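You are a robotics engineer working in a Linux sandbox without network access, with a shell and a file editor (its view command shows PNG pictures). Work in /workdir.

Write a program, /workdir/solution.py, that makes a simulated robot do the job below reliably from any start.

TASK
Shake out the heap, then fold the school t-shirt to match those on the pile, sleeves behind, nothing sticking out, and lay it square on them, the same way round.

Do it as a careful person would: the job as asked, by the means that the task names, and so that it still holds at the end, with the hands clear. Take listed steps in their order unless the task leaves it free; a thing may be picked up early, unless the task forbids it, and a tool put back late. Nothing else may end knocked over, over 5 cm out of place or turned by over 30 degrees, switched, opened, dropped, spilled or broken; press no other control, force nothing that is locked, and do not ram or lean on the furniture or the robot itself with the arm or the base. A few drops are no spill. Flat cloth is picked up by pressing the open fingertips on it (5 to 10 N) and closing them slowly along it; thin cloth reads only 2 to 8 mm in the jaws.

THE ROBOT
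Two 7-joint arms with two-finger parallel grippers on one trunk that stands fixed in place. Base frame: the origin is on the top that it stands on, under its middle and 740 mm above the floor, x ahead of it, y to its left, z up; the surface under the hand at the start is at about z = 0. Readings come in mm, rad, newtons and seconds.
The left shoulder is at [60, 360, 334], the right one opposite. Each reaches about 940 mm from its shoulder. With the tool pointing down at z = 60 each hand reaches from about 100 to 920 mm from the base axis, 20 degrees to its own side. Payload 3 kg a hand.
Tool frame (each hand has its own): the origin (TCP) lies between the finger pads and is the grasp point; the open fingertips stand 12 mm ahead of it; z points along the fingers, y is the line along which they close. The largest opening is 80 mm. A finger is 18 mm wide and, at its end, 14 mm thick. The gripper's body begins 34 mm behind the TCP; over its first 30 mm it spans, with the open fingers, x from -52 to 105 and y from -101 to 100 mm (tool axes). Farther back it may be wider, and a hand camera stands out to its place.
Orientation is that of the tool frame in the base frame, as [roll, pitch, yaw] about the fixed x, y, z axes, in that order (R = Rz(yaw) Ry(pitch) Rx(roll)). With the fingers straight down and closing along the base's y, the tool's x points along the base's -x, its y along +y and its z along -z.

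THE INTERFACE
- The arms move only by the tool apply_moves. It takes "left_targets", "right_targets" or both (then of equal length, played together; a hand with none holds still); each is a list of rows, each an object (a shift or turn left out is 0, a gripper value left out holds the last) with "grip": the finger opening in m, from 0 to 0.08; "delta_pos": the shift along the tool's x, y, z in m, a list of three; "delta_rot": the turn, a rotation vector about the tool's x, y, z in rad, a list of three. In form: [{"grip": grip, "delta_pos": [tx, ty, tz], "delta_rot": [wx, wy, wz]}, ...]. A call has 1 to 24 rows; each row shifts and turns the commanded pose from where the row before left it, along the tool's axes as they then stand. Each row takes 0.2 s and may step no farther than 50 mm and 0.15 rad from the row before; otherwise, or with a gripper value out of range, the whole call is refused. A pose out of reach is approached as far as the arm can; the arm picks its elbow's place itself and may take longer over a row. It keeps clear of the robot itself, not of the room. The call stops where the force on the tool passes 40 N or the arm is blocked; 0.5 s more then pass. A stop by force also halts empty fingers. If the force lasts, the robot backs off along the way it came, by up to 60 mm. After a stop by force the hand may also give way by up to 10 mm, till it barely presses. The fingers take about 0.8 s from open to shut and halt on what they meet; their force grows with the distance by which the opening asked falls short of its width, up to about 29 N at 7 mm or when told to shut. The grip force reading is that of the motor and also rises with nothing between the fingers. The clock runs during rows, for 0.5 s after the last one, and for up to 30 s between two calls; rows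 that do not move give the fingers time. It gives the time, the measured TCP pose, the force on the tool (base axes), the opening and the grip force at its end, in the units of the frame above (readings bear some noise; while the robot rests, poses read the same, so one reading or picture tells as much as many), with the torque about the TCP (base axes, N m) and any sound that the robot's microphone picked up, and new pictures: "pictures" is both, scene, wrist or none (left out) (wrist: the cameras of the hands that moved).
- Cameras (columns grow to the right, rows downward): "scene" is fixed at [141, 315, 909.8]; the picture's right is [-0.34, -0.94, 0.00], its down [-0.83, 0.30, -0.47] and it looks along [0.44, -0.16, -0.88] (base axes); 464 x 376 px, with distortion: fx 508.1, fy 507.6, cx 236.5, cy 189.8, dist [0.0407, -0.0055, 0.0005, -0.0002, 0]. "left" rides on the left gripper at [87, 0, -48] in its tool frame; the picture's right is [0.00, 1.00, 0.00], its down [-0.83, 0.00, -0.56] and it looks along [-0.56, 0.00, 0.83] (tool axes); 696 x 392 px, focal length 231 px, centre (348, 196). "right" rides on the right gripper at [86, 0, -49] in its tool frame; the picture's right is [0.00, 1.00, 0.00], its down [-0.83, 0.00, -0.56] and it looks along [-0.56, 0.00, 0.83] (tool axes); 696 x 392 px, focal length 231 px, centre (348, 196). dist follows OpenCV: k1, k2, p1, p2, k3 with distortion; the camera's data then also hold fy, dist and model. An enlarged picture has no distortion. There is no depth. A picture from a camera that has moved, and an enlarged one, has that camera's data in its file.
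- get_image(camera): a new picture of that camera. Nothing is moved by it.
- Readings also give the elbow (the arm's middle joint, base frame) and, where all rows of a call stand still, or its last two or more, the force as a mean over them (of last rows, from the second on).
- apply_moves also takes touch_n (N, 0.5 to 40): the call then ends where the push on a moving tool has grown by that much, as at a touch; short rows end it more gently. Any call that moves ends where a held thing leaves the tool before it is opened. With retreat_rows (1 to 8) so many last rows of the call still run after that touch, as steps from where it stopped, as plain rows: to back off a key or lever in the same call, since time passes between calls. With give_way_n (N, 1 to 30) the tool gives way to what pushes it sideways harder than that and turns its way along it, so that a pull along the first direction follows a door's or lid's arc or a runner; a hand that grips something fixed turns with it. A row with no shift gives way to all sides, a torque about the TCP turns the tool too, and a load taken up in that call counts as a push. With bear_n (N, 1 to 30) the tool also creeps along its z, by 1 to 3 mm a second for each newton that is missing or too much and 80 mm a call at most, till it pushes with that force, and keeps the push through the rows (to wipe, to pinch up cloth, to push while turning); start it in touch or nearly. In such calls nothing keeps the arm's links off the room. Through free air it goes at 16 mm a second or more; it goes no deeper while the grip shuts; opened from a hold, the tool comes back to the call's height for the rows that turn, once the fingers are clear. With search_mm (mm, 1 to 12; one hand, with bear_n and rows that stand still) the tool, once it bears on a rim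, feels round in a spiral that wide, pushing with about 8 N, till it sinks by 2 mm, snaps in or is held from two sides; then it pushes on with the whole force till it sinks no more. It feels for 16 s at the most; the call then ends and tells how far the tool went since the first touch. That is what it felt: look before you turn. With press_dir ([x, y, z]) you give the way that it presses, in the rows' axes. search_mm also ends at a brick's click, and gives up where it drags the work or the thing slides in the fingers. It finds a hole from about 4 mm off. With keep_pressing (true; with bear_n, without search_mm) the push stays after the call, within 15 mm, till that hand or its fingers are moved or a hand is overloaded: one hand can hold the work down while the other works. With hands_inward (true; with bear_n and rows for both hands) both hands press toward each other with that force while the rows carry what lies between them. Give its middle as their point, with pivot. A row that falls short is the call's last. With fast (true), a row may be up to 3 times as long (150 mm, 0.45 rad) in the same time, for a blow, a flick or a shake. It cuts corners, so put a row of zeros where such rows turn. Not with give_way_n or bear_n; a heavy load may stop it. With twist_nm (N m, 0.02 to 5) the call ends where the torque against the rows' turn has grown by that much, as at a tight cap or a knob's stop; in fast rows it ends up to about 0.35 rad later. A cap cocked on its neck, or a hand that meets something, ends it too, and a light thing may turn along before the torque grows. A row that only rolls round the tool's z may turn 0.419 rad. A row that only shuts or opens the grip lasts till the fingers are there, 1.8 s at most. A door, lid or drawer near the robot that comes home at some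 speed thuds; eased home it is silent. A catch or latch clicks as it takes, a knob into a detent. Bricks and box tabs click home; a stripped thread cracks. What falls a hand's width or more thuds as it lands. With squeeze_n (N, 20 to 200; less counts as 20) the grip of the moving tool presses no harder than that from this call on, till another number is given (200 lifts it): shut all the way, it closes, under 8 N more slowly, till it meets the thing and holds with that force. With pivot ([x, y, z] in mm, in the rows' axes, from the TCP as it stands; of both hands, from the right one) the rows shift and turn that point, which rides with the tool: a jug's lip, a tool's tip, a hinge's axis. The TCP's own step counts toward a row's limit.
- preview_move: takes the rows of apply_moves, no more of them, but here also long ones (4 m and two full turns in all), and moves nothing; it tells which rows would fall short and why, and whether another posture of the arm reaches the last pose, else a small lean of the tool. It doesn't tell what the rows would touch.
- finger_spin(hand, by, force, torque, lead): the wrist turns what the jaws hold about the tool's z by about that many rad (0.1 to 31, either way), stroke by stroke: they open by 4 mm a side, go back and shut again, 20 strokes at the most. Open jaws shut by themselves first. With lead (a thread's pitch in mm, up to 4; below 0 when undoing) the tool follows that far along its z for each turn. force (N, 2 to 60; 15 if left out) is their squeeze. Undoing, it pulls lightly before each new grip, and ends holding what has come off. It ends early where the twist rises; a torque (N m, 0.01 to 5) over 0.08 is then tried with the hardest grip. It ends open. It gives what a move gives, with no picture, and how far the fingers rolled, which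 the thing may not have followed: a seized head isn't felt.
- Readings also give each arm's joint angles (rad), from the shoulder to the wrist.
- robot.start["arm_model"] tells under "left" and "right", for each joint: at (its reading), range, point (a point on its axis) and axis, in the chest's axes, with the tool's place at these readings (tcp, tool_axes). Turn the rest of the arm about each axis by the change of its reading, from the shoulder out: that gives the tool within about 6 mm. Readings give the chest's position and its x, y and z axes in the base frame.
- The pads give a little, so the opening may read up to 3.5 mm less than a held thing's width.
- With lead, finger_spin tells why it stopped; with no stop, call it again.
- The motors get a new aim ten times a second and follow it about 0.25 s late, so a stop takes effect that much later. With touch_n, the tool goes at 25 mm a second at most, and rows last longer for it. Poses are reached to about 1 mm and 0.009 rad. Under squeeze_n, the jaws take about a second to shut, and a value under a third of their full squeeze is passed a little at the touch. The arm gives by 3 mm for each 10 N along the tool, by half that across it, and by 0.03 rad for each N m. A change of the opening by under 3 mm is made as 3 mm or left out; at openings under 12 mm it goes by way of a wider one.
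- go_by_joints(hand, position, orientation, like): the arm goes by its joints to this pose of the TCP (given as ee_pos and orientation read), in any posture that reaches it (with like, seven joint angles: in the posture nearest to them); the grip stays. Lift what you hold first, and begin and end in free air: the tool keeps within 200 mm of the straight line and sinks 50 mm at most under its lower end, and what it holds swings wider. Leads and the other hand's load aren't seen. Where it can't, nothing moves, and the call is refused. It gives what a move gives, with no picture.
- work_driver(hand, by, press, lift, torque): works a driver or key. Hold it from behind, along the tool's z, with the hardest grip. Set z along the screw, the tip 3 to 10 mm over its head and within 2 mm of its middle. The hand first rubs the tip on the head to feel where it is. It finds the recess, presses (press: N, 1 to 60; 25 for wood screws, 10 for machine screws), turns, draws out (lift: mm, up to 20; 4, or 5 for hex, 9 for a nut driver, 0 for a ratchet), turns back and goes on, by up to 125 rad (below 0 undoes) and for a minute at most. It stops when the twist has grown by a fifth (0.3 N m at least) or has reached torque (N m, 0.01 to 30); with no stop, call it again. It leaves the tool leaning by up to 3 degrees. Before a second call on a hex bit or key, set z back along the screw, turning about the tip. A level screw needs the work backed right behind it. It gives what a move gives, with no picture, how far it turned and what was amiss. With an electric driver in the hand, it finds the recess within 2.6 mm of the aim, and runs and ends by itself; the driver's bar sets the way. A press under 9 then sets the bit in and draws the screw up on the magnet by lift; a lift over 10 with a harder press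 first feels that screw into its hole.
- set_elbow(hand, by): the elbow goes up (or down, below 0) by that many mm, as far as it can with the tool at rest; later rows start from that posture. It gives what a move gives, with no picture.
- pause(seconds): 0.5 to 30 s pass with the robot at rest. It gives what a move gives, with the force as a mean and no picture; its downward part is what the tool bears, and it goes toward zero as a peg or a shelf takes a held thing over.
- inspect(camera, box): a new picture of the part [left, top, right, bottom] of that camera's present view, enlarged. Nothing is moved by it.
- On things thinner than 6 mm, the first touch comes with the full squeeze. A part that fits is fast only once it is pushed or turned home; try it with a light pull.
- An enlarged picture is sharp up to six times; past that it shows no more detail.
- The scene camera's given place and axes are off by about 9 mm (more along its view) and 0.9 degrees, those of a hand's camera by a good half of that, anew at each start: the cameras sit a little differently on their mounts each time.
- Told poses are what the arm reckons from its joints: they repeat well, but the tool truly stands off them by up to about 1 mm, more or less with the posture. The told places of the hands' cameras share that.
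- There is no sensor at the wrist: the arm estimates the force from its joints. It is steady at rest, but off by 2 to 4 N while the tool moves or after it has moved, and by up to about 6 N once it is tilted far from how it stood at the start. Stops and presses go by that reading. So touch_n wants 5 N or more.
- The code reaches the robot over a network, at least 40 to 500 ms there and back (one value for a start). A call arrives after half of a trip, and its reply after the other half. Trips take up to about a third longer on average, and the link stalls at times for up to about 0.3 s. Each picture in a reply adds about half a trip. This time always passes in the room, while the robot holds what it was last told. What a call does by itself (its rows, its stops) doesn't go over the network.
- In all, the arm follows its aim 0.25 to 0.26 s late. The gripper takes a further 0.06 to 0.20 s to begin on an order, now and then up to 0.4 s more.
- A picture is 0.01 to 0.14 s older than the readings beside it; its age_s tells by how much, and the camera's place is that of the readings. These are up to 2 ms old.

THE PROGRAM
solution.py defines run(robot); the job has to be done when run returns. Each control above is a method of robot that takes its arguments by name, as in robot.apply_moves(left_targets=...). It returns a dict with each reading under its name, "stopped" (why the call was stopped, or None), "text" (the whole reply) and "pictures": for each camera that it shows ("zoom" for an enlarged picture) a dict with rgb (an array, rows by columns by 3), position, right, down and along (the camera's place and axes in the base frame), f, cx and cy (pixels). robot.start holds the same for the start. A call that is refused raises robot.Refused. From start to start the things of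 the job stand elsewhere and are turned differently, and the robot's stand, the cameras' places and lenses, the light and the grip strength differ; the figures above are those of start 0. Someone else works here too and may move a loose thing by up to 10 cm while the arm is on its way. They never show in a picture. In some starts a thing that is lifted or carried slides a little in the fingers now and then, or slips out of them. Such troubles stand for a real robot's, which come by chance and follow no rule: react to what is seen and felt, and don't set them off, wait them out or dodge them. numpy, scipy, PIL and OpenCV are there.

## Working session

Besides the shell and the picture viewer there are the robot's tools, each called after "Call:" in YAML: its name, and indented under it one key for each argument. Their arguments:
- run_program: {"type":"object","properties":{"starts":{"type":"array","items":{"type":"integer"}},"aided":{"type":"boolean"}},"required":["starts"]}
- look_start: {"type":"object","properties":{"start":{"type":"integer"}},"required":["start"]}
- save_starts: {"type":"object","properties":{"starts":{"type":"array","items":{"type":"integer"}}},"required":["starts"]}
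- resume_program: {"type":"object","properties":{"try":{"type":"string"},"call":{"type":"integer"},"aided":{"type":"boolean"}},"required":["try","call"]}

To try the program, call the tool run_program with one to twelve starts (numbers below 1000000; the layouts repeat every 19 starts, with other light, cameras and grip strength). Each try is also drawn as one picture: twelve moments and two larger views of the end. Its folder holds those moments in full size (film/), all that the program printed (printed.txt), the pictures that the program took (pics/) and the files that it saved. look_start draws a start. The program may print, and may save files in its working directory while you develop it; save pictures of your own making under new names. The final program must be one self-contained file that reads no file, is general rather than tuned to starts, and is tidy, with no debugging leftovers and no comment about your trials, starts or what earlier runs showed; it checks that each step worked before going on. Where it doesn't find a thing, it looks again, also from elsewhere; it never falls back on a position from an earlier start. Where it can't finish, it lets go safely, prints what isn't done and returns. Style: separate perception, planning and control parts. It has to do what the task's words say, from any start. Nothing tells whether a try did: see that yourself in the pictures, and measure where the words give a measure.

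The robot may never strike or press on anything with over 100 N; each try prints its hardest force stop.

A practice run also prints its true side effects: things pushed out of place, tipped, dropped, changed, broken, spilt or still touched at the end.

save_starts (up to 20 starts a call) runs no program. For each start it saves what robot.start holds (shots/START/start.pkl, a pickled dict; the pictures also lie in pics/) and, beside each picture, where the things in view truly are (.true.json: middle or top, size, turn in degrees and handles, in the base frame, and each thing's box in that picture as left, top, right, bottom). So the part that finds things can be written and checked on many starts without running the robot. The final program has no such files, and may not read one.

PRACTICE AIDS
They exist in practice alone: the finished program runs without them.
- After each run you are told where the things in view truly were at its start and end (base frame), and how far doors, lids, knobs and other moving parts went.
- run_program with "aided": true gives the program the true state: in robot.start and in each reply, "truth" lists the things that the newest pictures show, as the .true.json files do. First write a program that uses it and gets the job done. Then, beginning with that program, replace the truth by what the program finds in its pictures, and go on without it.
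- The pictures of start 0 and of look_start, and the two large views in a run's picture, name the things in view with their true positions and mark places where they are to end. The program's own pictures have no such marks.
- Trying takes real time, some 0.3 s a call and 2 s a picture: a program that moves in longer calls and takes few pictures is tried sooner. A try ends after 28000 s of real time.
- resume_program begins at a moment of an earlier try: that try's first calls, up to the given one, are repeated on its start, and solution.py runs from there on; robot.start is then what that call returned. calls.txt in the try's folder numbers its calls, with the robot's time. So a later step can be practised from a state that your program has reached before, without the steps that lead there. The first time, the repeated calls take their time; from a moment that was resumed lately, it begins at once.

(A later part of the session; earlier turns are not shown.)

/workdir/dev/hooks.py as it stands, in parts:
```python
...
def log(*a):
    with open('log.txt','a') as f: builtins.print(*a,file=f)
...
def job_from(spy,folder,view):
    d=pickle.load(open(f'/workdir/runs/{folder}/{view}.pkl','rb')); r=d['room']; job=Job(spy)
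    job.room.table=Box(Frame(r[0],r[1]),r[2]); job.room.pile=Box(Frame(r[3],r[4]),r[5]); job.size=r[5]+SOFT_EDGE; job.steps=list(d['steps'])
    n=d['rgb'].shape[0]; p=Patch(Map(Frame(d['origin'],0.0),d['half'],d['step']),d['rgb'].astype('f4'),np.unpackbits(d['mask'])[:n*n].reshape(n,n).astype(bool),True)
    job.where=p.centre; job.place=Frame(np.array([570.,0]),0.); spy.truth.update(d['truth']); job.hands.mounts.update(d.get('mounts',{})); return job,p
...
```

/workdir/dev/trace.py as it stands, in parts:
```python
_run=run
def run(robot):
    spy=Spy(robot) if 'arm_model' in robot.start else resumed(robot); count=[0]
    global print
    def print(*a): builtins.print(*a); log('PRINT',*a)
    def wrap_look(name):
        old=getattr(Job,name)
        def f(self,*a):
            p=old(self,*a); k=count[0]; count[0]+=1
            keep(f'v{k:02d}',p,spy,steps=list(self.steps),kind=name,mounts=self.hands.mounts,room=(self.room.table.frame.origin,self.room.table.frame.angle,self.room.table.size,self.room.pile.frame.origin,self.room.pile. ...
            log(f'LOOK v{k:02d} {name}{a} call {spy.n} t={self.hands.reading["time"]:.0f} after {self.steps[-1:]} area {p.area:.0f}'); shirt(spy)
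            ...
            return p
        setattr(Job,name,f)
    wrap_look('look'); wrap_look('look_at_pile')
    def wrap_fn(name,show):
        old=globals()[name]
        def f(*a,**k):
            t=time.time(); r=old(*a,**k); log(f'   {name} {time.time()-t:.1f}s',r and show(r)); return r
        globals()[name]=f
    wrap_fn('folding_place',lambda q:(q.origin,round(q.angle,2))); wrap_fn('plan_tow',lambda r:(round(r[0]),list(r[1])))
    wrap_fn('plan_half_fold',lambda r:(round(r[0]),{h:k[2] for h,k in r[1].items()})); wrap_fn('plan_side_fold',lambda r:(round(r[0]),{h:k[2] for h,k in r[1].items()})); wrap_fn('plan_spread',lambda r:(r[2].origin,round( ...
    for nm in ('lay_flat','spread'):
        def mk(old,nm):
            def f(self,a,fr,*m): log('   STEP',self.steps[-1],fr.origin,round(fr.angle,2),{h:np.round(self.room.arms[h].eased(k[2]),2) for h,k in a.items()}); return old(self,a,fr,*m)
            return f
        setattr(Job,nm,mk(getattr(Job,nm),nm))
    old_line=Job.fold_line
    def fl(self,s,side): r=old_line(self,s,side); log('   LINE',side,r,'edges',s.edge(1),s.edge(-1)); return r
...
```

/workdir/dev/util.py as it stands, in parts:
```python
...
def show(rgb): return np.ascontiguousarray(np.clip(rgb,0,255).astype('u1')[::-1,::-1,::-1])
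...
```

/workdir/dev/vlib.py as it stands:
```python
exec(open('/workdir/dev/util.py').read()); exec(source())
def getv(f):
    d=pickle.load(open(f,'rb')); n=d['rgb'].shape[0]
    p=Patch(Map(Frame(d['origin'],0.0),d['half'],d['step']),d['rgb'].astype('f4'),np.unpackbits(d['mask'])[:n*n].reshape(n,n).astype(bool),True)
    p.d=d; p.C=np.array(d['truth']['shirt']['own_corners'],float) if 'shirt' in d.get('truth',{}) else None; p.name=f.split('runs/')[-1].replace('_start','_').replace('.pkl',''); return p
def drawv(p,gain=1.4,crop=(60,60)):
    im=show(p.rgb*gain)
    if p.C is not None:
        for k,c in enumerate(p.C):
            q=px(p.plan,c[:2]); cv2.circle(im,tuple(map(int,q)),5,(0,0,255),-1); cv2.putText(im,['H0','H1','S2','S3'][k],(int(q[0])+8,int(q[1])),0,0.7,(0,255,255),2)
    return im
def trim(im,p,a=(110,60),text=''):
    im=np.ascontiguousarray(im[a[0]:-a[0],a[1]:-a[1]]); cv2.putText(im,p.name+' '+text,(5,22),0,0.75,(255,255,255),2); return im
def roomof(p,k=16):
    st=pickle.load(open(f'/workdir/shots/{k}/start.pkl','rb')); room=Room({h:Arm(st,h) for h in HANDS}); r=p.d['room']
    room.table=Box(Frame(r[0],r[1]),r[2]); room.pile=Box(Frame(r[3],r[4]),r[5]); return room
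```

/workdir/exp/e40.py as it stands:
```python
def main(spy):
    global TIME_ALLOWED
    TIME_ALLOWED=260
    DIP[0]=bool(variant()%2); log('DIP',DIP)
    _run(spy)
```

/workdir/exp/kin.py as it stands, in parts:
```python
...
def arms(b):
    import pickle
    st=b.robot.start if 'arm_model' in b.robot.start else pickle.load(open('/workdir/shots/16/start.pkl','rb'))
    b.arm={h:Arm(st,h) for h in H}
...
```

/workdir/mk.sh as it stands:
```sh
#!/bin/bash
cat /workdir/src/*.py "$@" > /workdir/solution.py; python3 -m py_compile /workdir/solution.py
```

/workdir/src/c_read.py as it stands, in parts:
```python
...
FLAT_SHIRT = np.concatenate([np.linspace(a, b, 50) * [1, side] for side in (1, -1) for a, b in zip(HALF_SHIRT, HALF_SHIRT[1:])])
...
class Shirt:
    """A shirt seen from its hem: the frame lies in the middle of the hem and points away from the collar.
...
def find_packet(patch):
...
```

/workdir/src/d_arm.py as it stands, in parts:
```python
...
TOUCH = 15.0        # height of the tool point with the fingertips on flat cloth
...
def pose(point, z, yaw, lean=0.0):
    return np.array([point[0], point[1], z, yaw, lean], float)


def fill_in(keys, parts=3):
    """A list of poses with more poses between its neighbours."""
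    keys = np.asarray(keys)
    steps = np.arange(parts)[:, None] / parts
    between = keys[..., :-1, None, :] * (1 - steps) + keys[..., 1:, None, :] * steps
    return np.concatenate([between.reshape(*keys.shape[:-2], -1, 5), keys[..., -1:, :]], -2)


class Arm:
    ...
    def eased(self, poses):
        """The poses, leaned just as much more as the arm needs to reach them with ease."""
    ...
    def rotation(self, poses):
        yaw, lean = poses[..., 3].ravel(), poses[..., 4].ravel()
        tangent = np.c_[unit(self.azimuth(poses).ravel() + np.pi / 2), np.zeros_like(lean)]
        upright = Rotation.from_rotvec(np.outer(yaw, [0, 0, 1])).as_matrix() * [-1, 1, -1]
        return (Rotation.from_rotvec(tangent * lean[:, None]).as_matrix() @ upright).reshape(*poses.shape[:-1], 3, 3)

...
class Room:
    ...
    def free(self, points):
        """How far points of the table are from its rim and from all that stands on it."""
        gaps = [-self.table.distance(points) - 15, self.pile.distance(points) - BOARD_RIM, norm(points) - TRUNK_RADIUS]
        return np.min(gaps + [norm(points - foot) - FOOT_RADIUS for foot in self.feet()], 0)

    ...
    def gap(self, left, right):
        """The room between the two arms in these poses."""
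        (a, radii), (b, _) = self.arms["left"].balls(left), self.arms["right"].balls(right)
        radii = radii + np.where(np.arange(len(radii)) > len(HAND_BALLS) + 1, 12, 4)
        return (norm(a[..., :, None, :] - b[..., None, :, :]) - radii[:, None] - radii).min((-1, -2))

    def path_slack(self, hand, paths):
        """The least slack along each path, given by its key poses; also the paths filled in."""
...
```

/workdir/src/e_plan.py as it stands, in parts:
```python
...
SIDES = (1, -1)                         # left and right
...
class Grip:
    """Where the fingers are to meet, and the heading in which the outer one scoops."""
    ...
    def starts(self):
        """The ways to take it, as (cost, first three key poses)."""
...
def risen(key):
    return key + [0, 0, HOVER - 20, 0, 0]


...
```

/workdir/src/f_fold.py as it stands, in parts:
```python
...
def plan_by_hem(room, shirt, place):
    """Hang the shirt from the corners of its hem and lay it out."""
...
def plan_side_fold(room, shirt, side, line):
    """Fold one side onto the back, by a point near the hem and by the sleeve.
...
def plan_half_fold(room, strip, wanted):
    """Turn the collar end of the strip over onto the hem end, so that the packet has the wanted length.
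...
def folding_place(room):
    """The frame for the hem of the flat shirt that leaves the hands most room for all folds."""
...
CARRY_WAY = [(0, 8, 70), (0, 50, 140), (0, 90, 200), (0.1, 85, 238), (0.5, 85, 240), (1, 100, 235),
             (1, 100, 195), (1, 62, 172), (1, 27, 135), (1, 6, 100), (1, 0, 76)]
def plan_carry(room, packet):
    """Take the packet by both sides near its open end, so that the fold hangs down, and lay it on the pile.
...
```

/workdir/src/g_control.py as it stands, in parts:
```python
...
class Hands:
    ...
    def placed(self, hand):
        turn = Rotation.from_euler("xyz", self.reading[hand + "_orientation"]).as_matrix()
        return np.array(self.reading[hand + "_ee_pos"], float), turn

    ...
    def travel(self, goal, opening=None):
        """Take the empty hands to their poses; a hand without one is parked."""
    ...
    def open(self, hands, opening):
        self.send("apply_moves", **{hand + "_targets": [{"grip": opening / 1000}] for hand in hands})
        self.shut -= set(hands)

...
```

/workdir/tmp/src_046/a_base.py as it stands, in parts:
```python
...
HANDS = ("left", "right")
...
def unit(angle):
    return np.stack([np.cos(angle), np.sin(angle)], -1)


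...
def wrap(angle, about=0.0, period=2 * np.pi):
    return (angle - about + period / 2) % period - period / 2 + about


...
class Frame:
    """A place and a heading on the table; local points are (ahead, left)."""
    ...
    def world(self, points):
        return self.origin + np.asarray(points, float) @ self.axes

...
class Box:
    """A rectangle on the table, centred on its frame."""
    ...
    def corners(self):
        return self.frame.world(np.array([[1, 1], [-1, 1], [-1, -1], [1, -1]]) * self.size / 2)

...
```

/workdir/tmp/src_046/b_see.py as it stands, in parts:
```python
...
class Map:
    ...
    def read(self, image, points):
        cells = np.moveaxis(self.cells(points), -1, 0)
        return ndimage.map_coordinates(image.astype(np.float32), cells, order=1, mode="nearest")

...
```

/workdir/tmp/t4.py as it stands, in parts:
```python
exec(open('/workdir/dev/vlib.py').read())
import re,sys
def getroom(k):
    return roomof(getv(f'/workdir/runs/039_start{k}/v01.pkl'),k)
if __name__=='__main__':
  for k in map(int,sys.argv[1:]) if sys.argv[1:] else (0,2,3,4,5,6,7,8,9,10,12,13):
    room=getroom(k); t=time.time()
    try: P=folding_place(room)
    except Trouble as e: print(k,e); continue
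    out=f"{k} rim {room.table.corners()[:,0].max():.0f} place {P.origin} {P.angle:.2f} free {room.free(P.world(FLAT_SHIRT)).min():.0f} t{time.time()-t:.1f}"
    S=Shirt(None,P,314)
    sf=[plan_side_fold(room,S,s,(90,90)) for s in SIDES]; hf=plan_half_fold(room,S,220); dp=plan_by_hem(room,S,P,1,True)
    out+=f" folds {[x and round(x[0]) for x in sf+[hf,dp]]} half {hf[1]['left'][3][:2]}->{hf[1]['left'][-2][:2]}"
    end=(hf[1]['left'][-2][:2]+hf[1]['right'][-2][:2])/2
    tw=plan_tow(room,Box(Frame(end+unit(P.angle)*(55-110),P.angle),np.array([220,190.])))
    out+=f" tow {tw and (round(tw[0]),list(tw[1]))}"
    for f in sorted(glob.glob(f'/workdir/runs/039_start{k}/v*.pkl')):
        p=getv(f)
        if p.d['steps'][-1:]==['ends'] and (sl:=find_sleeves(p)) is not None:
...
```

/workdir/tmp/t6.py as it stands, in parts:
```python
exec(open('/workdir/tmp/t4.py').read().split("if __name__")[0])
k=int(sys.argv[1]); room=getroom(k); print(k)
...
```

```bash
cd /workdir; cat dev/util.py; python3 - <<'E'
s=open('dev/trace.py').read()
s=s.replace("wrap_fn('plan_tow',lambda r:(round(r[0]),list(r[1])))","wrap_fn('plan_carry',lambda r:(round(r[0]),{h:(k[2],k[-2]) for h,k in r[1].items()}))")
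s=s.replace("""            t=time.time(); r=old(*a,**k); log(f'   {name} {time.time()-t:.1f}s',r and show(r)); return r
""","""            t=time.time(); depth[0]+=1
            try: r=old(*a,**k)
            finally: depth[0]-=1
            if not depth[0]: log(f'   {name} {time.time()-t:.1f}s',r and show(r))
            return r
""")
s=s.replace("count=[0]","count=[0]; depth=[0]")
open('dev/trace.py','w').write(s)
open('exp/e40.py','w').write('''def main(spy):
    global TIME_ALLOWED
    TIME_ALLOWED=330
    _run(spy)
''')
open('tmp/t4.py','w').write('''exec(open('/workdir/dev/vlib.py').read())
import re,sys
def getroom(k):
    return roomof(getv(sorted(glob.glob(f'/workdir/runs/0*_start{k}/v01.pkl'))[-1]),k)
if __name__=='__main__':
  for k in map(int,sys.argv[1:]) if sys.argv[1:] else (0,2,3,4,5,6,7,8,9,10,12,13):
    room=getroom(k); t=time.time()
    try: P=folding_place(room)
    except Trouble as e: print(k,e); continue
    out=f"{k} rim {room.table.corners()[:,0].max():.0f} place {P.origin} {P.angle:.2f} free {room.free(P.world(FLAT_SHIRT)).min():.0f} t{time.time()-t:.1f}"
    S=Shirt(None,P,314)
    sf=[plan_side_fold(room,S,s,(90,90)) for s in SIDES]; hf=plan_half_fold(room,S,220); dp=plan_by_hem(room,S,P)
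    out+=f" folds {[x and round(x[0]) for x in sf+[hf,dp]]} half {hf[1]['left'][3][:2]}->{hf[1]['left'][-3][:2]}"
    end=(hf[1]['left'][-3][:2]+hf[1]['right'][-3][:2])/2; t=time.time()
    tw=plan_carry(room,Box(Frame(end+unit(P.angle)*(55-110),P.angle),np.array([220,190.])))
    out+=f" carry {tw and (round(tw[0]))} t{time.time()-t:.1f}"
    print(out.replace('array','').replace('np.float64',''),flush=True)
''')
E
(python3 tmp/t4.py 0 2 3 4 5 6 & python3 tmp/t4.py 7 8 9 10 12 13; wait)
```

```text
import cv2,json,glob,numpy as np,sys,os,pickle,time
np.set_printoptions(precision=1, suppress=True, linewidth=170)
def load(f):
    d=json.load(open(f[:-4]+'.json')); p={k:np.array(v) for k,v in d.items() if k in('position','right','down','along','f','cx','cy')}; p['rgb']=cv2.imread(f)[...,::-1]; return p
def source(): return ''.join(open(f).read() for f in sorted(glob.glob('/workdir/src/*.py')))
def show(rgb): return np.ascontiguousarray(np.clip(rgb,0,255).astype('u1')[::-1,::-1,::-1])
def px(plan,pts):
    c=plan.cells(pts); n=2*plan.half/plan.step
    return np.round(n-c[...,::-1]).astype(np.int32)
def sheet(ims,cols,scale=1,f='/workdir/tmp/m.png'):
    ims=[cv2.resize(i,None,fx=scale,fy=scale,interpolation=cv2.INTER_AREA) for i in ims]
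    h=max(i.shape[0] for i in ims); w=max(i.shape[1] for i in ims); out=[]
    for i in ims:
        c=np.zeros((h,w,3),np.uint8); c[:i.shape[0],:i.shape[1]]=i; out.append(c)
    while len(out)%cols: out.append(out[0]*0)
    cv2.imwrite(f,np.vstack([np.hstack(out[i:i+cols]) for i in range(0,len(out),cols)]))
0 rim 725 place [591.7  -0. ] 0.00 free 118 t4.4 folds [15, 12, 6, 9] half [182.2  88. ]->[557.1  88. ] carry None t0.1
7 rim 677 place [573.8  -7.6] -0.15 free 39 t8.7 folds [15, 7, -24, -7] half [162.3 143.6]->[533.1  87.6] carry -31 t0.1
2 rim 663 place [573.8 112.6] 0.15 free 32 t8.5 folds [15, -2, -24, -3] half [ 91.5 128.7]->[462.3 184.7] carry -29 t0.1
8 rim 665 place [561.7  -0. ] 0.00 free 88 t8.3 folds [15, 3, -4, 3] half [132.2  88. ]->[507.1  88. ] carry None t0.0
3 rim 671 place [573.8 -22.6] -0.15 free 11 t7.6 folds [15, -4, -20, -11] half [162.3 128.6]->[533.1  72.6] carry -35 t0.1
9 rim 725 place [591.7  30. ] 0.00 free 62 t5.5 folds [15, 8, 4, 7] half [182.2 118. ]->[557.1 118. ] carry None t0.1
10 rim 715 place [565.4 149.4] 0.30 free 53 t7.0 folds [5, 5, 1, 2] half [129.1 106.5]->[487.3 217.3] carry -29 t0.2
4 no room on the table to lay the shirt out
5 rim 715 place [621.7  30. ] 0.00 free 76 t4.7 folds [15, 8, 2, 1] half [172.2 118. ]->[547.1 118. ] carry None t0.1
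6 rim 713 place [573.8  52.6] 0.15 free 83 t5.4 folds [15, 8, 5, 5] half [136.   75.4]->[506.8 131.5] carry None t0.2
12 no room on the table to lay the shirt out
13 rim 675 place [573.8  97.6] 0.15 free 57 t9.1 folds [15, 10, -12, -4] half [ 91.5 113.7]->[462.3 169.7] carry -33 t0.2
```

```bash
cd /workdir; cat exp/e43.py; cat runs/046_start12/log.txt | tail -30; cat > tmp/t8.py <<'E'
exec(open('/workdir/tmp/t4.py').read().split("if __name__")[0])
for k in (12,0,5,6,8,9,4):
    room=getroom(k); print(k,'pile',room.pile.frame.origin,round(room.pile.frame.angle,2),'table',room.table.corners().round().tolist())
    packet=Box(Frame(np.array([480.,0]),0.),np.array([220,190.]))
    start, goal = packet.frame, room.pile.frame
    turn = wrap(goal.angle - start.angle)
    for slant in (0.85,-0.85):
        D={}
        for hand, side in zip(HANDS, SIDES):
            forward = np.sign(side * slant)
            hold = packet.size / 2 * [1, side] + [6 * forward - 62, -22 * side]
            grip = Grip(start.world(hold), start.angle - side * np.pi / 2 + slant, leeway=0, opening=54, height=TOUCH + 8)
            best=None
            for (_, keys), lean in itertools.product(grip.starts(), (0, -0.15, -0.3)):
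                for share, back, z in CARRY_WAY:
                    frame = Frame(start.origin + share * (goal.origin - start.origin), start.angle + share * turn)
                    back += share * (14 if forward > 0 else -4)
                    keys = keys + [pose(frame.world(hold - [back, 0]), z, keys[2][3] + share * turn, lean * min(2 * share, 1))]
                keys=np.array(keys+[risen(keys[-1])]); s,dense=room.path_slack(hand,keys[None])
                D.setdefault(hand,[]).append((s[0],dense[0],lean,round(keys[0][3],2)))
        for a in D['left']:
            print('  ',slant,'L',round(a[0]),a[2:],[ (round(b[0]),b[2],b[3],round(room.gap(a[1],b[1]).min()),room.gap(a[1],b[1]).argmin()//3) for b in D['right']] if a[0]>0 else '')
E
python3 tmp/t8.py | sed 's/np.float64//g; s/np.int64//g' | head -60
```

```text
X0,S,PHI,DEPTH,OPEN=52,6,0.85,22,54
def main(spy):
    folder='040_start12' if spy.start['time']>265 else '040_start6'
    job,p=job_from(spy,folder,'v10'); H=job.hands; room=job.room; pile=room.pile.frame
    box=find_packet(p).box; F=box.frame; local_truth(spy,F,'before')
    act={}
    for hand,side in zip(HANDS,SIDES):
        g=Grip(F.world([X0+side*S,side*(box.size[1]/2-DEPTH)]),F.angle-side*np.pi/2+PHI,leeway=0,opening=OPEN,height=TOUCH+8)
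        act[hand]=np.array(min((k for c,k in g.starts()),key=lambda k:abs(wrap(k[0][3]-F.angle-PHI-np.pi*(side>0)))))
    log('gap',room.gap(act['left'],act['right']),act)
    H.pinch(act,8.0,0.12)
    hold={h:F.local(act[h][2][:2]) for h in HANDS}
    def at(t,z,dx=0):
        fr=Frame(F.origin+(pile.origin-F.origin)*t,F.angle+wrap(pile.angle-F.angle)*t)
        return {h:pose(fr.world(hold[h]+[dx,0]),z,act[h][2][3]+fr.angle-F.angle,-0.25*min(t*2,1)*(h=='left')) for h,s in zip(HANDS,SIDES)}
    def go(keys,step,fr,tag,pics=True):
        log('gap',[round(float(room.gap(k['left'],k['right']))) for k in keys])
        H.carry({h:[k[h] for k in keys] for h in HANDS},step); H.picture('right'); pics and H.picture('left'); local_truth(spy,fr,tag); log('     corners',np.round(np.c_[fr.local(np.array(spy.truth['shirt']['corners'])[:,:2]),np.array(spy.truth['shirt']['corners'])[:,2]]).tolist())
    go([at(0,70,-8),at(0,140,-50),at(0,200,-100),at(0,250,-100)],35,F,'lifted')
    go([at(0.3,255,-90),at(1,255,-125)],40,pile,'over')
    go([at(1,215,-125),at(1,190,-85),at(1,140,-30)],25,pile,'half')
    go([at(1,100,-5),at(1,75,0)],20,pile,'laid',False)
    H.let_go(HANDS,50); job.look_at_pile(62); local_truth(spy,pile,'after')
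#2 apply  t=275/5 l:[511  89 131] F[ 1 -1 -2] w54.0 q r:[544 -82 129] F[1 0 0] w54.0 q 
#3 apply  t=277/7 l:[509  88  29] F[ 0  0 -2] w54.0 q r:[547 -82  30] F[ 2  0 -1] w54.0 q 
#4 apply ['bear_n'] t=279/22 l:[532  71  19] F[0 1 7] w4.4 q r:[526 -64  21] F[ 2 -2  7] w4.8 q 
gap [14, 14, 14, 14]
#5 apply  t=281/38 l:[431  66 247] F[ 1 -1 -2] w4.4 q r:[424 -69 247] F[ 0 -1 -2] w4.8 q 
   lifted H0[-11  43 214] H1[-34 -26 220] S2[-68 -93 221] S3[-62 -50 194] N[  6  -4 221] C[-71  -4 182] top 277.0
     corners [[-68.0, -96.0, 209.0], [1.0, 78.0, 221.0], [-85.0, 109.0, 138.0], [-145.0, -64.0, 122.0]]
gap [18, 5]
#8 apply  t=286/64 l:[ 246 -411  257] F[ 0  0 -1] w4.4 q r:[ 214 -545  255] F[ 2  0 -1] w4.8 q 
   over H0[-37  41 220] H1[-59 -26 229] S2[-90 -94 227] S3[-87 -47 200] N[-18  -5 224] C[-93  -4 191] top 285.0
     corners [[-89.0, -94.0, 214.0], [-23.0, 76.0, 227.0], [-108.0, 110.0, 146.0], [-162.0, -64.0, 127.0]]
gap [8, 23, 25]
#11 apply  t=289/92 l:[ 339 -429  142] F[ 1  0 -2] w4.4 q r:[ 306 -560  141] F[ 1  0 -1] w4.8 q[ 0.3 -0.6 -1.2  2.9 -0.9  0.7 -0.8] 
   half H0[55 38 97] H1[ 36 -27 107] S2[  2 -95 114] S3[-10 -47  83] N[ 73  -2 108] C[-21  -4  89] top 171.0
     corners [[-1.0, -98.0, 124.0], [72.0, 73.0, 109.0], [-68.0, 110.0, 59.0], [-119.0, -67.0, 59.0]]
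gap [24, 24]
#14 apply  t=292/109 l:[ 369 -433   74] F[1 0 0] w4.0 q r:[ 334 -566   76] F[ 1 -1  1] w4.8 q[ 1.1 -0.3 -2.   2.8 -0.9  0.3 -0.7] 
   laid H0[72 36 58] H1[ 62 -28  60] S2[  29 -100   59] S3[  2 -42  65] N[ 99 -11  51] C[-6 -5 64] top 106.0
     corners [[35.0, -99.0, 68.0], [106.0, 69.0, 57.0], [-70.0, 108.0, 60.0], [-110.0, -71.0, 63.0]]
#16 apply  t=293/122 l:[ 370 -433   74] F[2 0 2] w49.6 q r:[ 334 -566   75] F[ 2 -1  0] w50.4 q[ 1.1 -0.3 -2.   2.8 -0.9  0.3 -0.7] 
#17 apply  t=294/130 l:[ 368 -433  128] F[ 0  0 -2] w50.0 q r:[ 334 -566  130] F[ 1  0 -1] w50.4 q[ 0.5 -0.4 -1.3  2.8 -0.8  0.6 -0.7] 
#18 apply  t=295/133 r:[ 334 -566  180] F[ 1 -1 -1] w50.4 q[ 0.3 -0.6 -1.1  2.8 -0.8  0.8 -0.8] 
#19 go_by ['hand'] t=298/136 r:[ 334 -566  180] F[1 0 0] w50.4 q 
#20 apply  t=304/144 l:[634 283 398] F[-1  0 -2] w80.0 q r:[ 338 -534  410] F[1 0 0] w80.0 q 
#21 apply  t=307/149 l:[353 605 421] F[ 2  0 -2] w80.0 q r:[ 338 -510  440] F[ 1  0 -1] w80.0 q 
LOOK v00 look_at_pile(62,) call 23 t=307 after ['fold'] area 37655
   shirt [[377.0, -465.0, 59.0], [353.0, -524.0, 63.0], [309.0, -591.0, 56.0], [291.0, -526.0, 67.0]] neck [393.0, -519.0, 51.0] open 0.26 top 97.0 c [291.0, -491.0, 65.0] [('top', [301.0, -491.0], None), ('low', [299.0, -493.0], None)]
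   PACKET [ 293.4 -489.9] -16.5 [215.6 187. ] excess 6 disc [-4.5 -2. ] fill 0.93 []
   after H0[71 38 59] H1[ 57 -24  63] S2[ 25 -98  56] S3[ -4 -37  67] N[ 96 -13  51] C[-9 -2 65] top 97.0
END
12 pile [ 300.5 -490.7] -0.16 table [[674.0, 382.0], [-144.0, 390.0], [-154.0, -761.0], [664.0, -768.0]]
   0.85 L 5 (0, (-2.29)) [(17, 0, (0.85), -54, (7)), (17, -0.15, (0.85), -54, (7)), (17, -0.3, (0.85), -54, (7)), (-50, 0, (3.99), -54, (7)), (-50, -0.15, (3.99), -54, (7)), (-50, -0.3, (3.99), -54, (7))]
   0.85 L 5 (-0.15, (-2.29)) [(17, 0, (0.85), -43, (8)), (17, -0.15, (0.85), -43, (8)), (17, -0.3, (0.85), -43, (8)), (-50, 0, (3.99), -43, (8)), (-50, -0.15, (3.99), -43, (8)), (-50, -0.3, (3.99), -43, (8))]
   0.85 L 5 (-0.3, (-2.29)) [(17, 0, (0.85), -30, (8)), (17, -0.15, (0.85), -33, (12)), (17, -0.3, (0.85), -33, (12)), (-50, 0, (3.99), -35, (2)), (-50, -0.15, (3.99), -35, (2)), (-50, -0.3, (3.99), -35, (2))]
   0.85 L -2 (0, (0.85)) 
   0.85 L -2 (-0.15, (0.85)) 
   0.85 L -2 (-0.3, (0.85)) 
   -0.85 L 5 (0, (-3.99)) [(26, 0, (-0.85), -52, (7)), (26, -0.15, (-0.85), -52, (7)), (26, -0.3, (-0.85), -52, (7)), (26, 0, (2.29), -52, (7)), (26, -0.15, (2.29), -52, (7)), (26, -0.3, (2.29), -52, (7))]
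   -0.85 L 5 (-0.15, (-3.99)) [(26, 0, (-0.85), -38, (8)), (26, -0.15, (-0.85), -38, (8)), (26, -0.3, (-0.85), -38, (8)), (26, 0, (2.29), -38, (8)), (26, -0.15, (2.29), -38, (8)), (26, -0.3, (2.29), -38, (8))]
   -0.85 L 5 (-0.3, (-3.99)) [(26, 0, (-0.85), -35, (2)), (26, -0.15, (-0.85), -35, (2)), (26, -0.3, (-0.85), -35, (2)), (26, 0, (2.29), -35, (2)), (26, -0.15, (2.29), -35, (2)), (26, -0.3, (2.29), -35, (2))]
   -0.85 L 5 (0, (-0.85)) [(26, 0, (-0.85), -52, (7)), (26, -0.15, (-0.85), -52, (7)), (26, -0.3, (-0.85), -52, (7)), (26, 0, (2.29), -52, (7)), (26, -0.15, (2.29), -52, (7)), (26, -0.3, (2.29), -52, (7))]
   -0.85 L 5 (-0.15, (-0.85)) [(26, 0, (-0.85), -38, (8)), (26, -0.15, (-0.85), -38, (8)), (26, -0.3, (-0.85), -38, (8)), (26, 0, (2.29), -38, (8)), (26, -0.15, (2.29), -38, (8)), (26, -0.3, (2.29), -38, (8))]
   -0.85 L 5 (-0.3, (-0.85)) [(26, 0, (-0.85), -35, (2)), (26, -0.15, (-0.85), -35, (2)), (26, -0.3, (-0.85), -35, (2)), (26, 0, (2.29), -27, (8)), (26, -0.15, (2.29), -27, (11)), (26, -0.3, (2.29), -27, (11))]
0 pile [ 312.9 -459.1] -0.15 table [[725.0, 445.0], [-85.0, 445.0], [-85.0, -720.0], [725.0, -720.0]]
   0.85 L 23 (0, (-2.29)) [(27, 0, (0.85), -62, (8)), (27, -0.15, (0.85), -62, (8)), (27, -0.3, (0.85), -62, (8)), (-51, 0, (3.99), -62, (8)), (-51, -0.15, (3.99), -62, (8)), (-51, -0.3, (3.99), -62, (8))]
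   0.85 L 23 (-0.15, (-2.29)) [(27, 0, (0.85), -44, (11)), (27, -0.15, (0.85), -44, (11)), (27, -0.3, (0.85), -44, (11)), (-51, 0, (3.99), -44, (11)), (-51, -0.15, (3.99), -44, (11)), (-51, -0.3, (3.99), -44, (11))]
   0.85 L 23 (-0.3, (-2.29)) [(27, 0, (0.85), -22, (11)), (27, -0.15, (0.85), -24, (12)), (27, -0.3, (0.85), -24, (12)), (-51, 0, (3.99), -35, (2)), (-51, -0.15, (3.99), -35, (2)), (-51, -0.3, (3.99), -35, (2))]
   0.85 L -1 (0, (0.85)) 
   0.85 L -1 (-0.15, (0.85)) 
   0.85 L -1 (-0.3, (0.85)) 
   -0.85 L 13 (0, (-3.99)) [(27, 0, (-0.85), -58, (8)), (27, -0.15, (-0.85), -58, (8)), (27, -0.3, (-0.85), -58, (8)), (27, 0, (2.29), -58, (8)), (27, -0.15, (2.29), -58, (8)), (27, -0.3, (2.29), -58, (8))]
   -0.85 L 13 (-0.15, (-3.99)) [(27, 0, (-0.85), -39, (11)), (27, -0.15, (-0.85), -39, (11)), (27, -0.3, (-0.85), -39, (11)), (27, 0, (2.29), -39, (11)), (27, -0.15, (2.29), -39, (11)), (27, -0.3, (2.29), -39, (11))]
   -0.85 L 13 (-0.3, (-3.99)) [(27, 0, (-0.85), -35, (2)), (27, -0.15, (-0.85), -35, (2)), (27, -0.3, (-0.85), -35, (2)), (27, 0, (2.29), -35, (2)), (27, -0.15, (2.29), -35, (2)), (27, -0.3, (2.29), -35, (2))]
   -0.85 L 23 (0, (-0.85)) [(27, 0, (-0.85), -58, (8)), (27, -0.15, (-0.85), -58, (8)), (27, -0.3, (-0.85), -58, (8)), (27, 0, (2.29), -58, (8)), (27, -0.15, (2.29), -58, (8)), (27, -0.3, (2.29), -58, (8))]
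   -0.85 L 23 (-0.15, (-0.85)) [(27, 0, (-0.85), -39, (11)), (27, -0.15, (-0.85), -39, (11)), (27, -0.3, (-0.85), -39, (11)), (27, 0, (2.29), -39, (11)), (27, -0.15, (2.29), -39, (11)), (27, -0.3, (2.29), -39, (11))]
   -0.85 L 18 (-0.3, (-0.85)) [(27, 0, (-0.85), -35, (2)), (27, -0.15, (-0.85), -35, (2)), (27, -0.3, (-0.85), -35, (2)), (27, 0, (2.29), -20, (11)), (27, -0.15, (2.29), -21, (12)), (27, -0.3, (2.29), -21, (12))]
5 pile [ 342.5 -380.6] -0.06 table [[715.0, 464.0], [-80.0, 464.0], [-80.0, -665.0], [715.0, -665.0]]
   0.85 L 34 (0, (-2.29)) [(27, 0, (0.85), -54, (8)), (27, -0.15, (0.85), -54, (8)), (27, -0.3, (0.85), -54, (8)), (-50, 0, (3.99), -54, (8)), (-50, -0.15, (3.99), -54, (8)), (-50, -0.3, (3.99), -54, (8))]
   0.85 L 29 (-0.15, (-2.29)) [(27, 0, (0.85), -29, (10)), (27, -0.15, (0.85), -29, (10)), (27, -0.3, (0.85), -29, (10)), (-50, 0, (3.99), -35, (2)), (-50, -0.15, (3.99), -35, (2)), (-50, -0.3, (3.99), -35, (2))]
   0.85 L 24 (-0.3, (-2.29)) [(27, 0, (0.85), -6, (11)), (27, -0.15, (0.85), -6, (11)), (27, -0.3, (0.85), -6, (11)), (-50, 0, (3.99), -35, (2)), (-50, -0.15, (3.99), -35, (2)), (-50, -0.3, (3.99), -35, (2))]
   0.85 L -5 (0, (0.85)) 
   0.85 L -5 (-0.15, (0.85)) 
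   0.85 L -5 (-0.3, (0.85)) 
   -0.85 L 13 (0, (-3.99)) [(27, 0, (-0.85), -50, (8)), (27, -0.15, (-0.85), -50, (8)), (27, -0.3, (-0.85), -50, (8)), (27, 0, (2.29), -50, (8)), (27, -0.15, (2.29), -50, (8)), (27, -0.3, (2.29), -50, (8))]
   -0.85 L 13 (-0.15, (-3.99)) [(27, 0, (-0.85), -35, (2)), (27, -0.15, (-0.85), -35, (2)), (27, -0.3, (-0.85), -35, (2)), (27, 0, (2.29), -35, (2)), (27, -0.15, (2.29), -35, (2)), (27, -0.3, (2.29), -35, (2))]
   -0.85 L 13 (-0.3, (-3.99)) [(27, 0, (-0.85), -35, (2)), (27, -0.15, (-0.85), -35, (2)), (27, -0.3, (-0.85), -35, (2)), (27, 0, (2.29), -35, (2)), (27, -0.15, (2.29), -35, (2)), (27, -0.3, (2.29), -35, (2))]
   -0.85 L 33 (0, (-0.85)) [(27, 0, (-0.85), -50, (8)), (27, -0.15, (-0.85), -50, (8)), (27, -0.3, (-0.85), -50, (8)), (27, 0, (2.29), -50, (8)), (27, -0.15, (2.29), -50, (8)), (27, -0.3, (2.29), -50, (8))]
   -0.85 L 32 (-0.15, (-0.85)) [(27, 0, (-0.85), -35, (2)), (27, -0.15, (-0.85), -35, (2)), (27, -0.3, (-0.85), -35, (2)), (27, 0, (2.29), -26, (10)), (27, -0.15, (2.29), -26, (10)), (27, -0.3, (2.29), -26, (10))]
   -0.85 L 30 (-0.3, (-0.85)) [(27, 0, (-0.85), -35, (2)), (27, -0.15, (-0.85), -35, (2)), (27, -0.3, (-0.85), -35, (2)), (27, 0, (2.29), -3, (11)), (27, -0.15, (2.29), -3, (11)), (27, -0.3, (2.29), -3, (11))]
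6 pile [ 350.8 -396.3] 0.23 table [[713.0, 463.0], [-76.0, 470.0], [-85.0, -660.0], [703.0, -667.0]]
   0.85 L 32 (0, (-2.29)) [(30, 0, (0.85), -77, (8)), (29, -0.15, (0.85), -77, (8)), (24, -0.3, (0.85), -77, (8)), (-50, 0, (3.99), -77, (8)), (-50, -0.15, (3.99), -77, (8)), (-50, -0.3, (3.99), -77, (8))]
   0.85 L 29 (-0.15, (-2.29)) [(30, 0, (0.85), -48, (10)), (29, -0.15, (0.85), -48, (10)), (24, -0.3, (0.85), -48, (10)), (-50, 0, (3.99), -48, (10)), (-50, -0.15, (3.99), -48, (10)), (-50, -0.3, (3.99), -48, (10))]
   0.85 L 25 (-0.3, (-2.29)) [(30, 0, (0.85), -20, (10)), (29, -0.15, (0.85), -22, (10)), (24, -0.3, (0.85), -22, (10)), (-50, 0, (3.99), -35, (2)), (-50, -0.15, (3.99), -35, (2)), (-50, -0.3, (3.99), -35, (2))]
   0.85 L -54 (0, (0.85)) 
   0.85 L -54 (-0.15, (0.85)) 
   0.85 L -54 (-0.3, (0.85)) 
   -0.85 L 13 (0, (-3.99)) [(29, 0, (-0.85), -72, (8)), (29, -0.15, (-0.85), -72, (8)), (29, -0.3, (-0.85), -72, (8)), (29, 0, (2.29), -72, (8)), (29, -0.15, (2.29), -72, (8)), (29, -0.3, (2.29), -72, (8))]
   -0.85 L 13 (-0.15, (-3.99)) [(29, 0, (-0.85), -43, (10)), (29, -0.15, (-0.85), -43, (10)), (29, -0.3, (-0.85), -43, (10)), (29, 0, (2.29), -43, (10)), (29, -0.15, (2.29), -43, (10)), (29, -0.3, (2.29), -43, (10))]
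   -0.85 L 13 (-0.3, (-3.99)) [(29, 0, (-0.85), -35, (2)), (29, -0.15, (-0.85), -35, (2)), (29, -0.3, (-0.85), -35, (2)), (29, 0, (2.29), -35, (2)), (29, -0.15, (2.29), -35, (2)), (29, -0.3, (2.29), -35, (2))]
   -0.85 L 34 (0, (-0.85)) [(29, 0, (-0.85), -72, (8)), (29, -0.15, (-0.85), -72, (8)), (29, -0.3, (-0.85), -72, (8)), (29, 0, (2.29), -72, (8)), (29, -0.15, (2.29), -72, (8)), (29, -0.3, (2.29), -72, (8))]
   -0.85 L 31 (-0.15, (-0.85)) [(29, 0, (-0.85), -43, (10)), (29, -0.15, (-0.85), -43, (10)), (29, -0.3, (-0.85), -43, (10)), (29, 0, (2.29), -43, (10)), (29, -0.15, (2.29), -43, (10)), (29, -0.3, (2.29), -43, (10))]
   -0.85 L 27 (-0.3, (-0.85)) [(29, 0, (-0.85), -35, (2)), (29, -0.15, (-0.85), -35, (2)), (29, -0.3, (-0.85), -35, (2)), (29, 0, (2.29), -16, (10)), (29, -0.15, (2.29), -18, (10)), (29, -0.3, (2.29), -18, (10))]
8 pile [ 304.9 -488.7] 0.46 table [[665.0, 440.0], [-145.0, 440.0], [-145.0, -765.0], [665.0, -765.0]]
   0.85 L -26 (0, (-2.29)) 
   0.85 L -26 (-0.15, (-2.29)) 
   0.85 L -27 (-0.3, (-2.29)) 
   0.85 L -53 (0, (0.85)) 
   0.85 L -53 (-0.15, (0.85)) 
   0.85 L -53 (-0.3, (0.85)) 
   -0.85 L -7 (0, (-3.99)) 
```

```bash
cd /workdir; grep -l preview exp/*.py | head; grep -rh "out of reach\|fall short\|blocked" runs/04*/log.txt | cut -c1-330 | sort | uniq | head -20; cat > exp/e47.py <<'E'
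def main(spy):
    job,p=job_from(spy,'040_start12','v10'); H=job.hands; room=job.room
    box=find_packet(p).box; start=box.frame
    def action(goal,slant,leans,flips,backs=1.0):
        turn=wrap(goal.angle-start.angle); act={}
        for hand,side,lean,flip in zip(HANDS,SIDES,leans,flips):
            forward=np.sign(side*slant); hold=box.size/2*[1,side]+[6*forward-62,-22*side]
            grip=Grip(start.world(hold),start.angle-side*np.pi/2+slant,leeway=0,opening=54,height=TOUCH+8)
            keys=min((k for c,k in grip.starts()),key=lambda k:abs(wrap(k[0][3]-slant-np.pi*flip)))
            for share,back,z in CARRY_WAY:
                frame=Frame(start.origin+share*(goal.origin-start.origin),start.angle+share*turn)
                back+=share*(14 if forward>0 else -4)
                keys=keys+[pose(frame.world(hold-[back,0]),z,keys[2][3]+share*turn,lean*min(2*share,1))]
            act[hand]=np.array(keys)
        return act
    def preview(paths):
        rows={}
        for hand,path in paths.items():
            arm=room.arms[hand]; dense=arm.eased(path); position,turn=H.placed(hand)
            turns=np.concatenate([[turn],arm.rotation(dense)])
            shifts=np.diff([position,*dense[:,:3]],axis=0); spins=Rotation.from_matrix(turns[:-1].transpose(0,2,1)@turns[1:]).as_rotvec()
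            rows[hand+'_targets']=[{'delta_pos':list(s@t/1000),'delta_rot':list(w)} for s,t,w in zip(shifts,turns,spins)]
        t=time.time(); r=spy.r.preview_move(**rows); log(f'   {time.time()-t:.1f}s',list(r)[:8] if not n[0] else '',r['text'][:600].replace('\n',' | ')); n[0]+=1
    n=[0]
    piles={0:(313,-459,-0.15),12:(300,-491,-0.16),5:(342,-381,-0.06),6:(351,-396,0.23),8:(305,-489,0.46)}
    for slant,flips in ((0.85,(1,0)),(-0.85,(0,1))):
        a=action(room.pile.frame,slant,(0,0),flips); H.travel({h:k[0] for h,k in a.items()})
        for k,q in piles.items():
            for leans in ((0,0),(-0.25,0),(-0.45,0),(-0.25,0.2)):
                a=action(Frame(np.array(q[:2],float),q[2]),slant,leans,flips)
                d={h:room.arms[h].eased(fill_in(a[h])) for h in HANDS}
                g=room.gap(d['left'],d['right']); log('pile',k,'slant',slant,'leans',leans,'gap',round(g.min()),g.argmin()//3)
                preview({h:a[h][1:] for h in HANDS})
E
./mk.sh dev/hooks.py dev/trace.py exp/e47.py
```

```text
exp/e20.py
exp/e5.py
#110 apply ['bear_n'] t=239/1073 l:[550 162  18] F[1 1 2] w10.6 q r:[ 562 -109   17] F[-2  2  3] w8.7 q stopped in row 6 (right hand): the arm was blocked; the commanded pose is now the measured one
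#137 apply ['bear_n'] t=280/1250 l:[211 145  20] F[ 0 -3  3] w2.1 q stopped in row 7 (left hand): the arm was blocked (arm near the other arm); the commanded pose is now the measured one
#138 apply  t=282/1266 l:[440 171 140] F[ 0 -3  1] w2.1 q[ 1.4 -0.  -0.9  2.7 -0.   0.3 -1. ] r:[484  31 110] F[0 1 2] w3.8 q[ 1.3  0.5 -0.6  2.2  0.5  0.5 -1.3]  left hand out of reach, approached as far as the arm can: row 11 (row 11: the arm would meet the other arm; short by 41.0 mm and 0.0 rad)
#74 apply  t=158/702 l:[352 254 244] F[-1  1  1] w40.1 q[ 0.5 -0.6 -0.2  2.9 -0.1  0.9  1.4] r:[520 158 248] F[-1 -1  2] w39.7 q[ 0.7  0.6  0.2  1.4 -0.1  1.3 -1.1]  left hand out of reach, approached as far as the arm can: row 10 (row 10: the arm would meet the other arm; short by 5.0 mm and 0.0 rad)
#83 apply  t=211/988 l:[316  26 215] F[0 0 0] w80.1 q[ 0.9 -0.2 -0.   2.6 -0.   0.7 -2. ] r:[543 -54 130] F[0 0 2] w79.9 q[ 0.6  0.4 -0.   2.1 -0.   0.6 -2.6]  left hand out of reach, approached as far as the arm can: row 6 (row 6: the arm would meet the other arm; short by 25.0 mm and 0.122 rad)
#84 apply  t=212/992 l:[316  26 215] F[0 0 0] w80.1 q[ 0.9 -0.2 -0.   2.6 -0.   0.7 -2. ] r:[543 -54 130] F[0 0 1] w79.9 q[ 0.6  0.4  0.   2.1  0.   0.6 -2.6]  left hand out of reach, approached as far as the arm can: row 1 (row 1: the arm would meet the other arm; short by 25.0 mm and 0.122 rad)
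#9 apply  t=285/46 l:[ 423 -242  177] F[ 1  2 -1] w4.0 q[ 0.8  0.6  0.3  1.7 -0.2  0.8 -2.1] r:[ 324 -336  180] F[ 0 -2 -2] w3.6 q[ 0.6 -0.6 -0.6  3.  -0.4  0.9  0.4] stopped in row 10 (right hand): the force on the tool passed its limit at 40 N (the readings are from after the stop) (hand on the other arm); the com left hand ou
#93 apply  t=209/838 l:[286  55 208] F[-1  0 -2] w80.0 q[ 1.1 -0.3 -0.2  2.8 -0.1  0.7  0.5] r:[490  15 224] F[1 0 0] w79.8 q[-0.3  0.5  1.1  2.  -0.5  1.  -1.7]  left hand out of reach, approached as far as the arm can: row 4 (row 4: the arm would meet the other arm; short by 15.0 mm and 0.035 rad)
#95 apply  t=212/842 l:[287  56 208] F[-1  0 -1] w80.0 q[ 1.1 -0.3 -0.2  2.8 -0.1  0.7  0.5] r:[490  15 224] F[ 0 -2 -1] w79.8 q[ 0.7  0.2  0.   2.  -0.   0.9 -2.1]  left hand out of reach, approached as far as the arm can: row 1 (row 1: the arm would meet the other arm; short by 42.0 mm and 0.07 rad)
#95 apply  t=213/901 l:[324  18 210] F[ 0 -2  0] w79.6 q[ 1.4 -0.2 -0.5  2.6 -0.1  0.7 -1.5] r:[546 -42 180] F[ 1  0 -1] w79.9 q[ 0.5  0.3  0.   2.1 -0.   0.8 -2.6]  left hand out of reach, approached as far as the arm can: row 6 (row 6: the arm would meet the other arm; short by 15.0 mm and 0.07 rad)
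```

Call:
resume_program:
  try: "040_start12"
  call: 120
  aided: true

```text
start 12: the program ran to its end; ended at 281 s after 43 calls; force stops 0; side effects: none; picture: runs/047_start12/film.png
truly, at the start (base frame, mm): blue school t-shirt middle [495.0, 309.0, 32.0], its own corners (two of the hem, then the upper outer ends) [[416.0, 304.0, 1.0], [488.0, 313.0, 1.0], [545.0, 211.0, 1.0], [439.0, 386.0, 1.0]], the middle of its top edge [579.0, 288.0, 5.0], 20% lying open; dial middle [750.0, -190.0, 208.0], turned to 0.0 degrees (shut 0.0, open 355.0)
truly, at the end (base frame, mm): blue school t-shirt middle [467.0, -8.0, 13.0], its own corners (two of the hem, then the upper outer ends) [[556.0, 40.0, 11.0], [537.0, -24.0, 15.0], [510.0, -96.0, 8.0], [492.0, -43.0, 17.0]], the middle of its top edge [581.0, 3.0, 2.0], 27% lying open
truly, parts that move: dial turns from 0 (shut) to 355 (open) degrees: 0 at the start, 0 to 0 on the way, 0 at the end; gadget drawer slides from 0 (shut) to 390 (open) mm: 0 at the start, 0 to 0 on the way, 0 at the end
```

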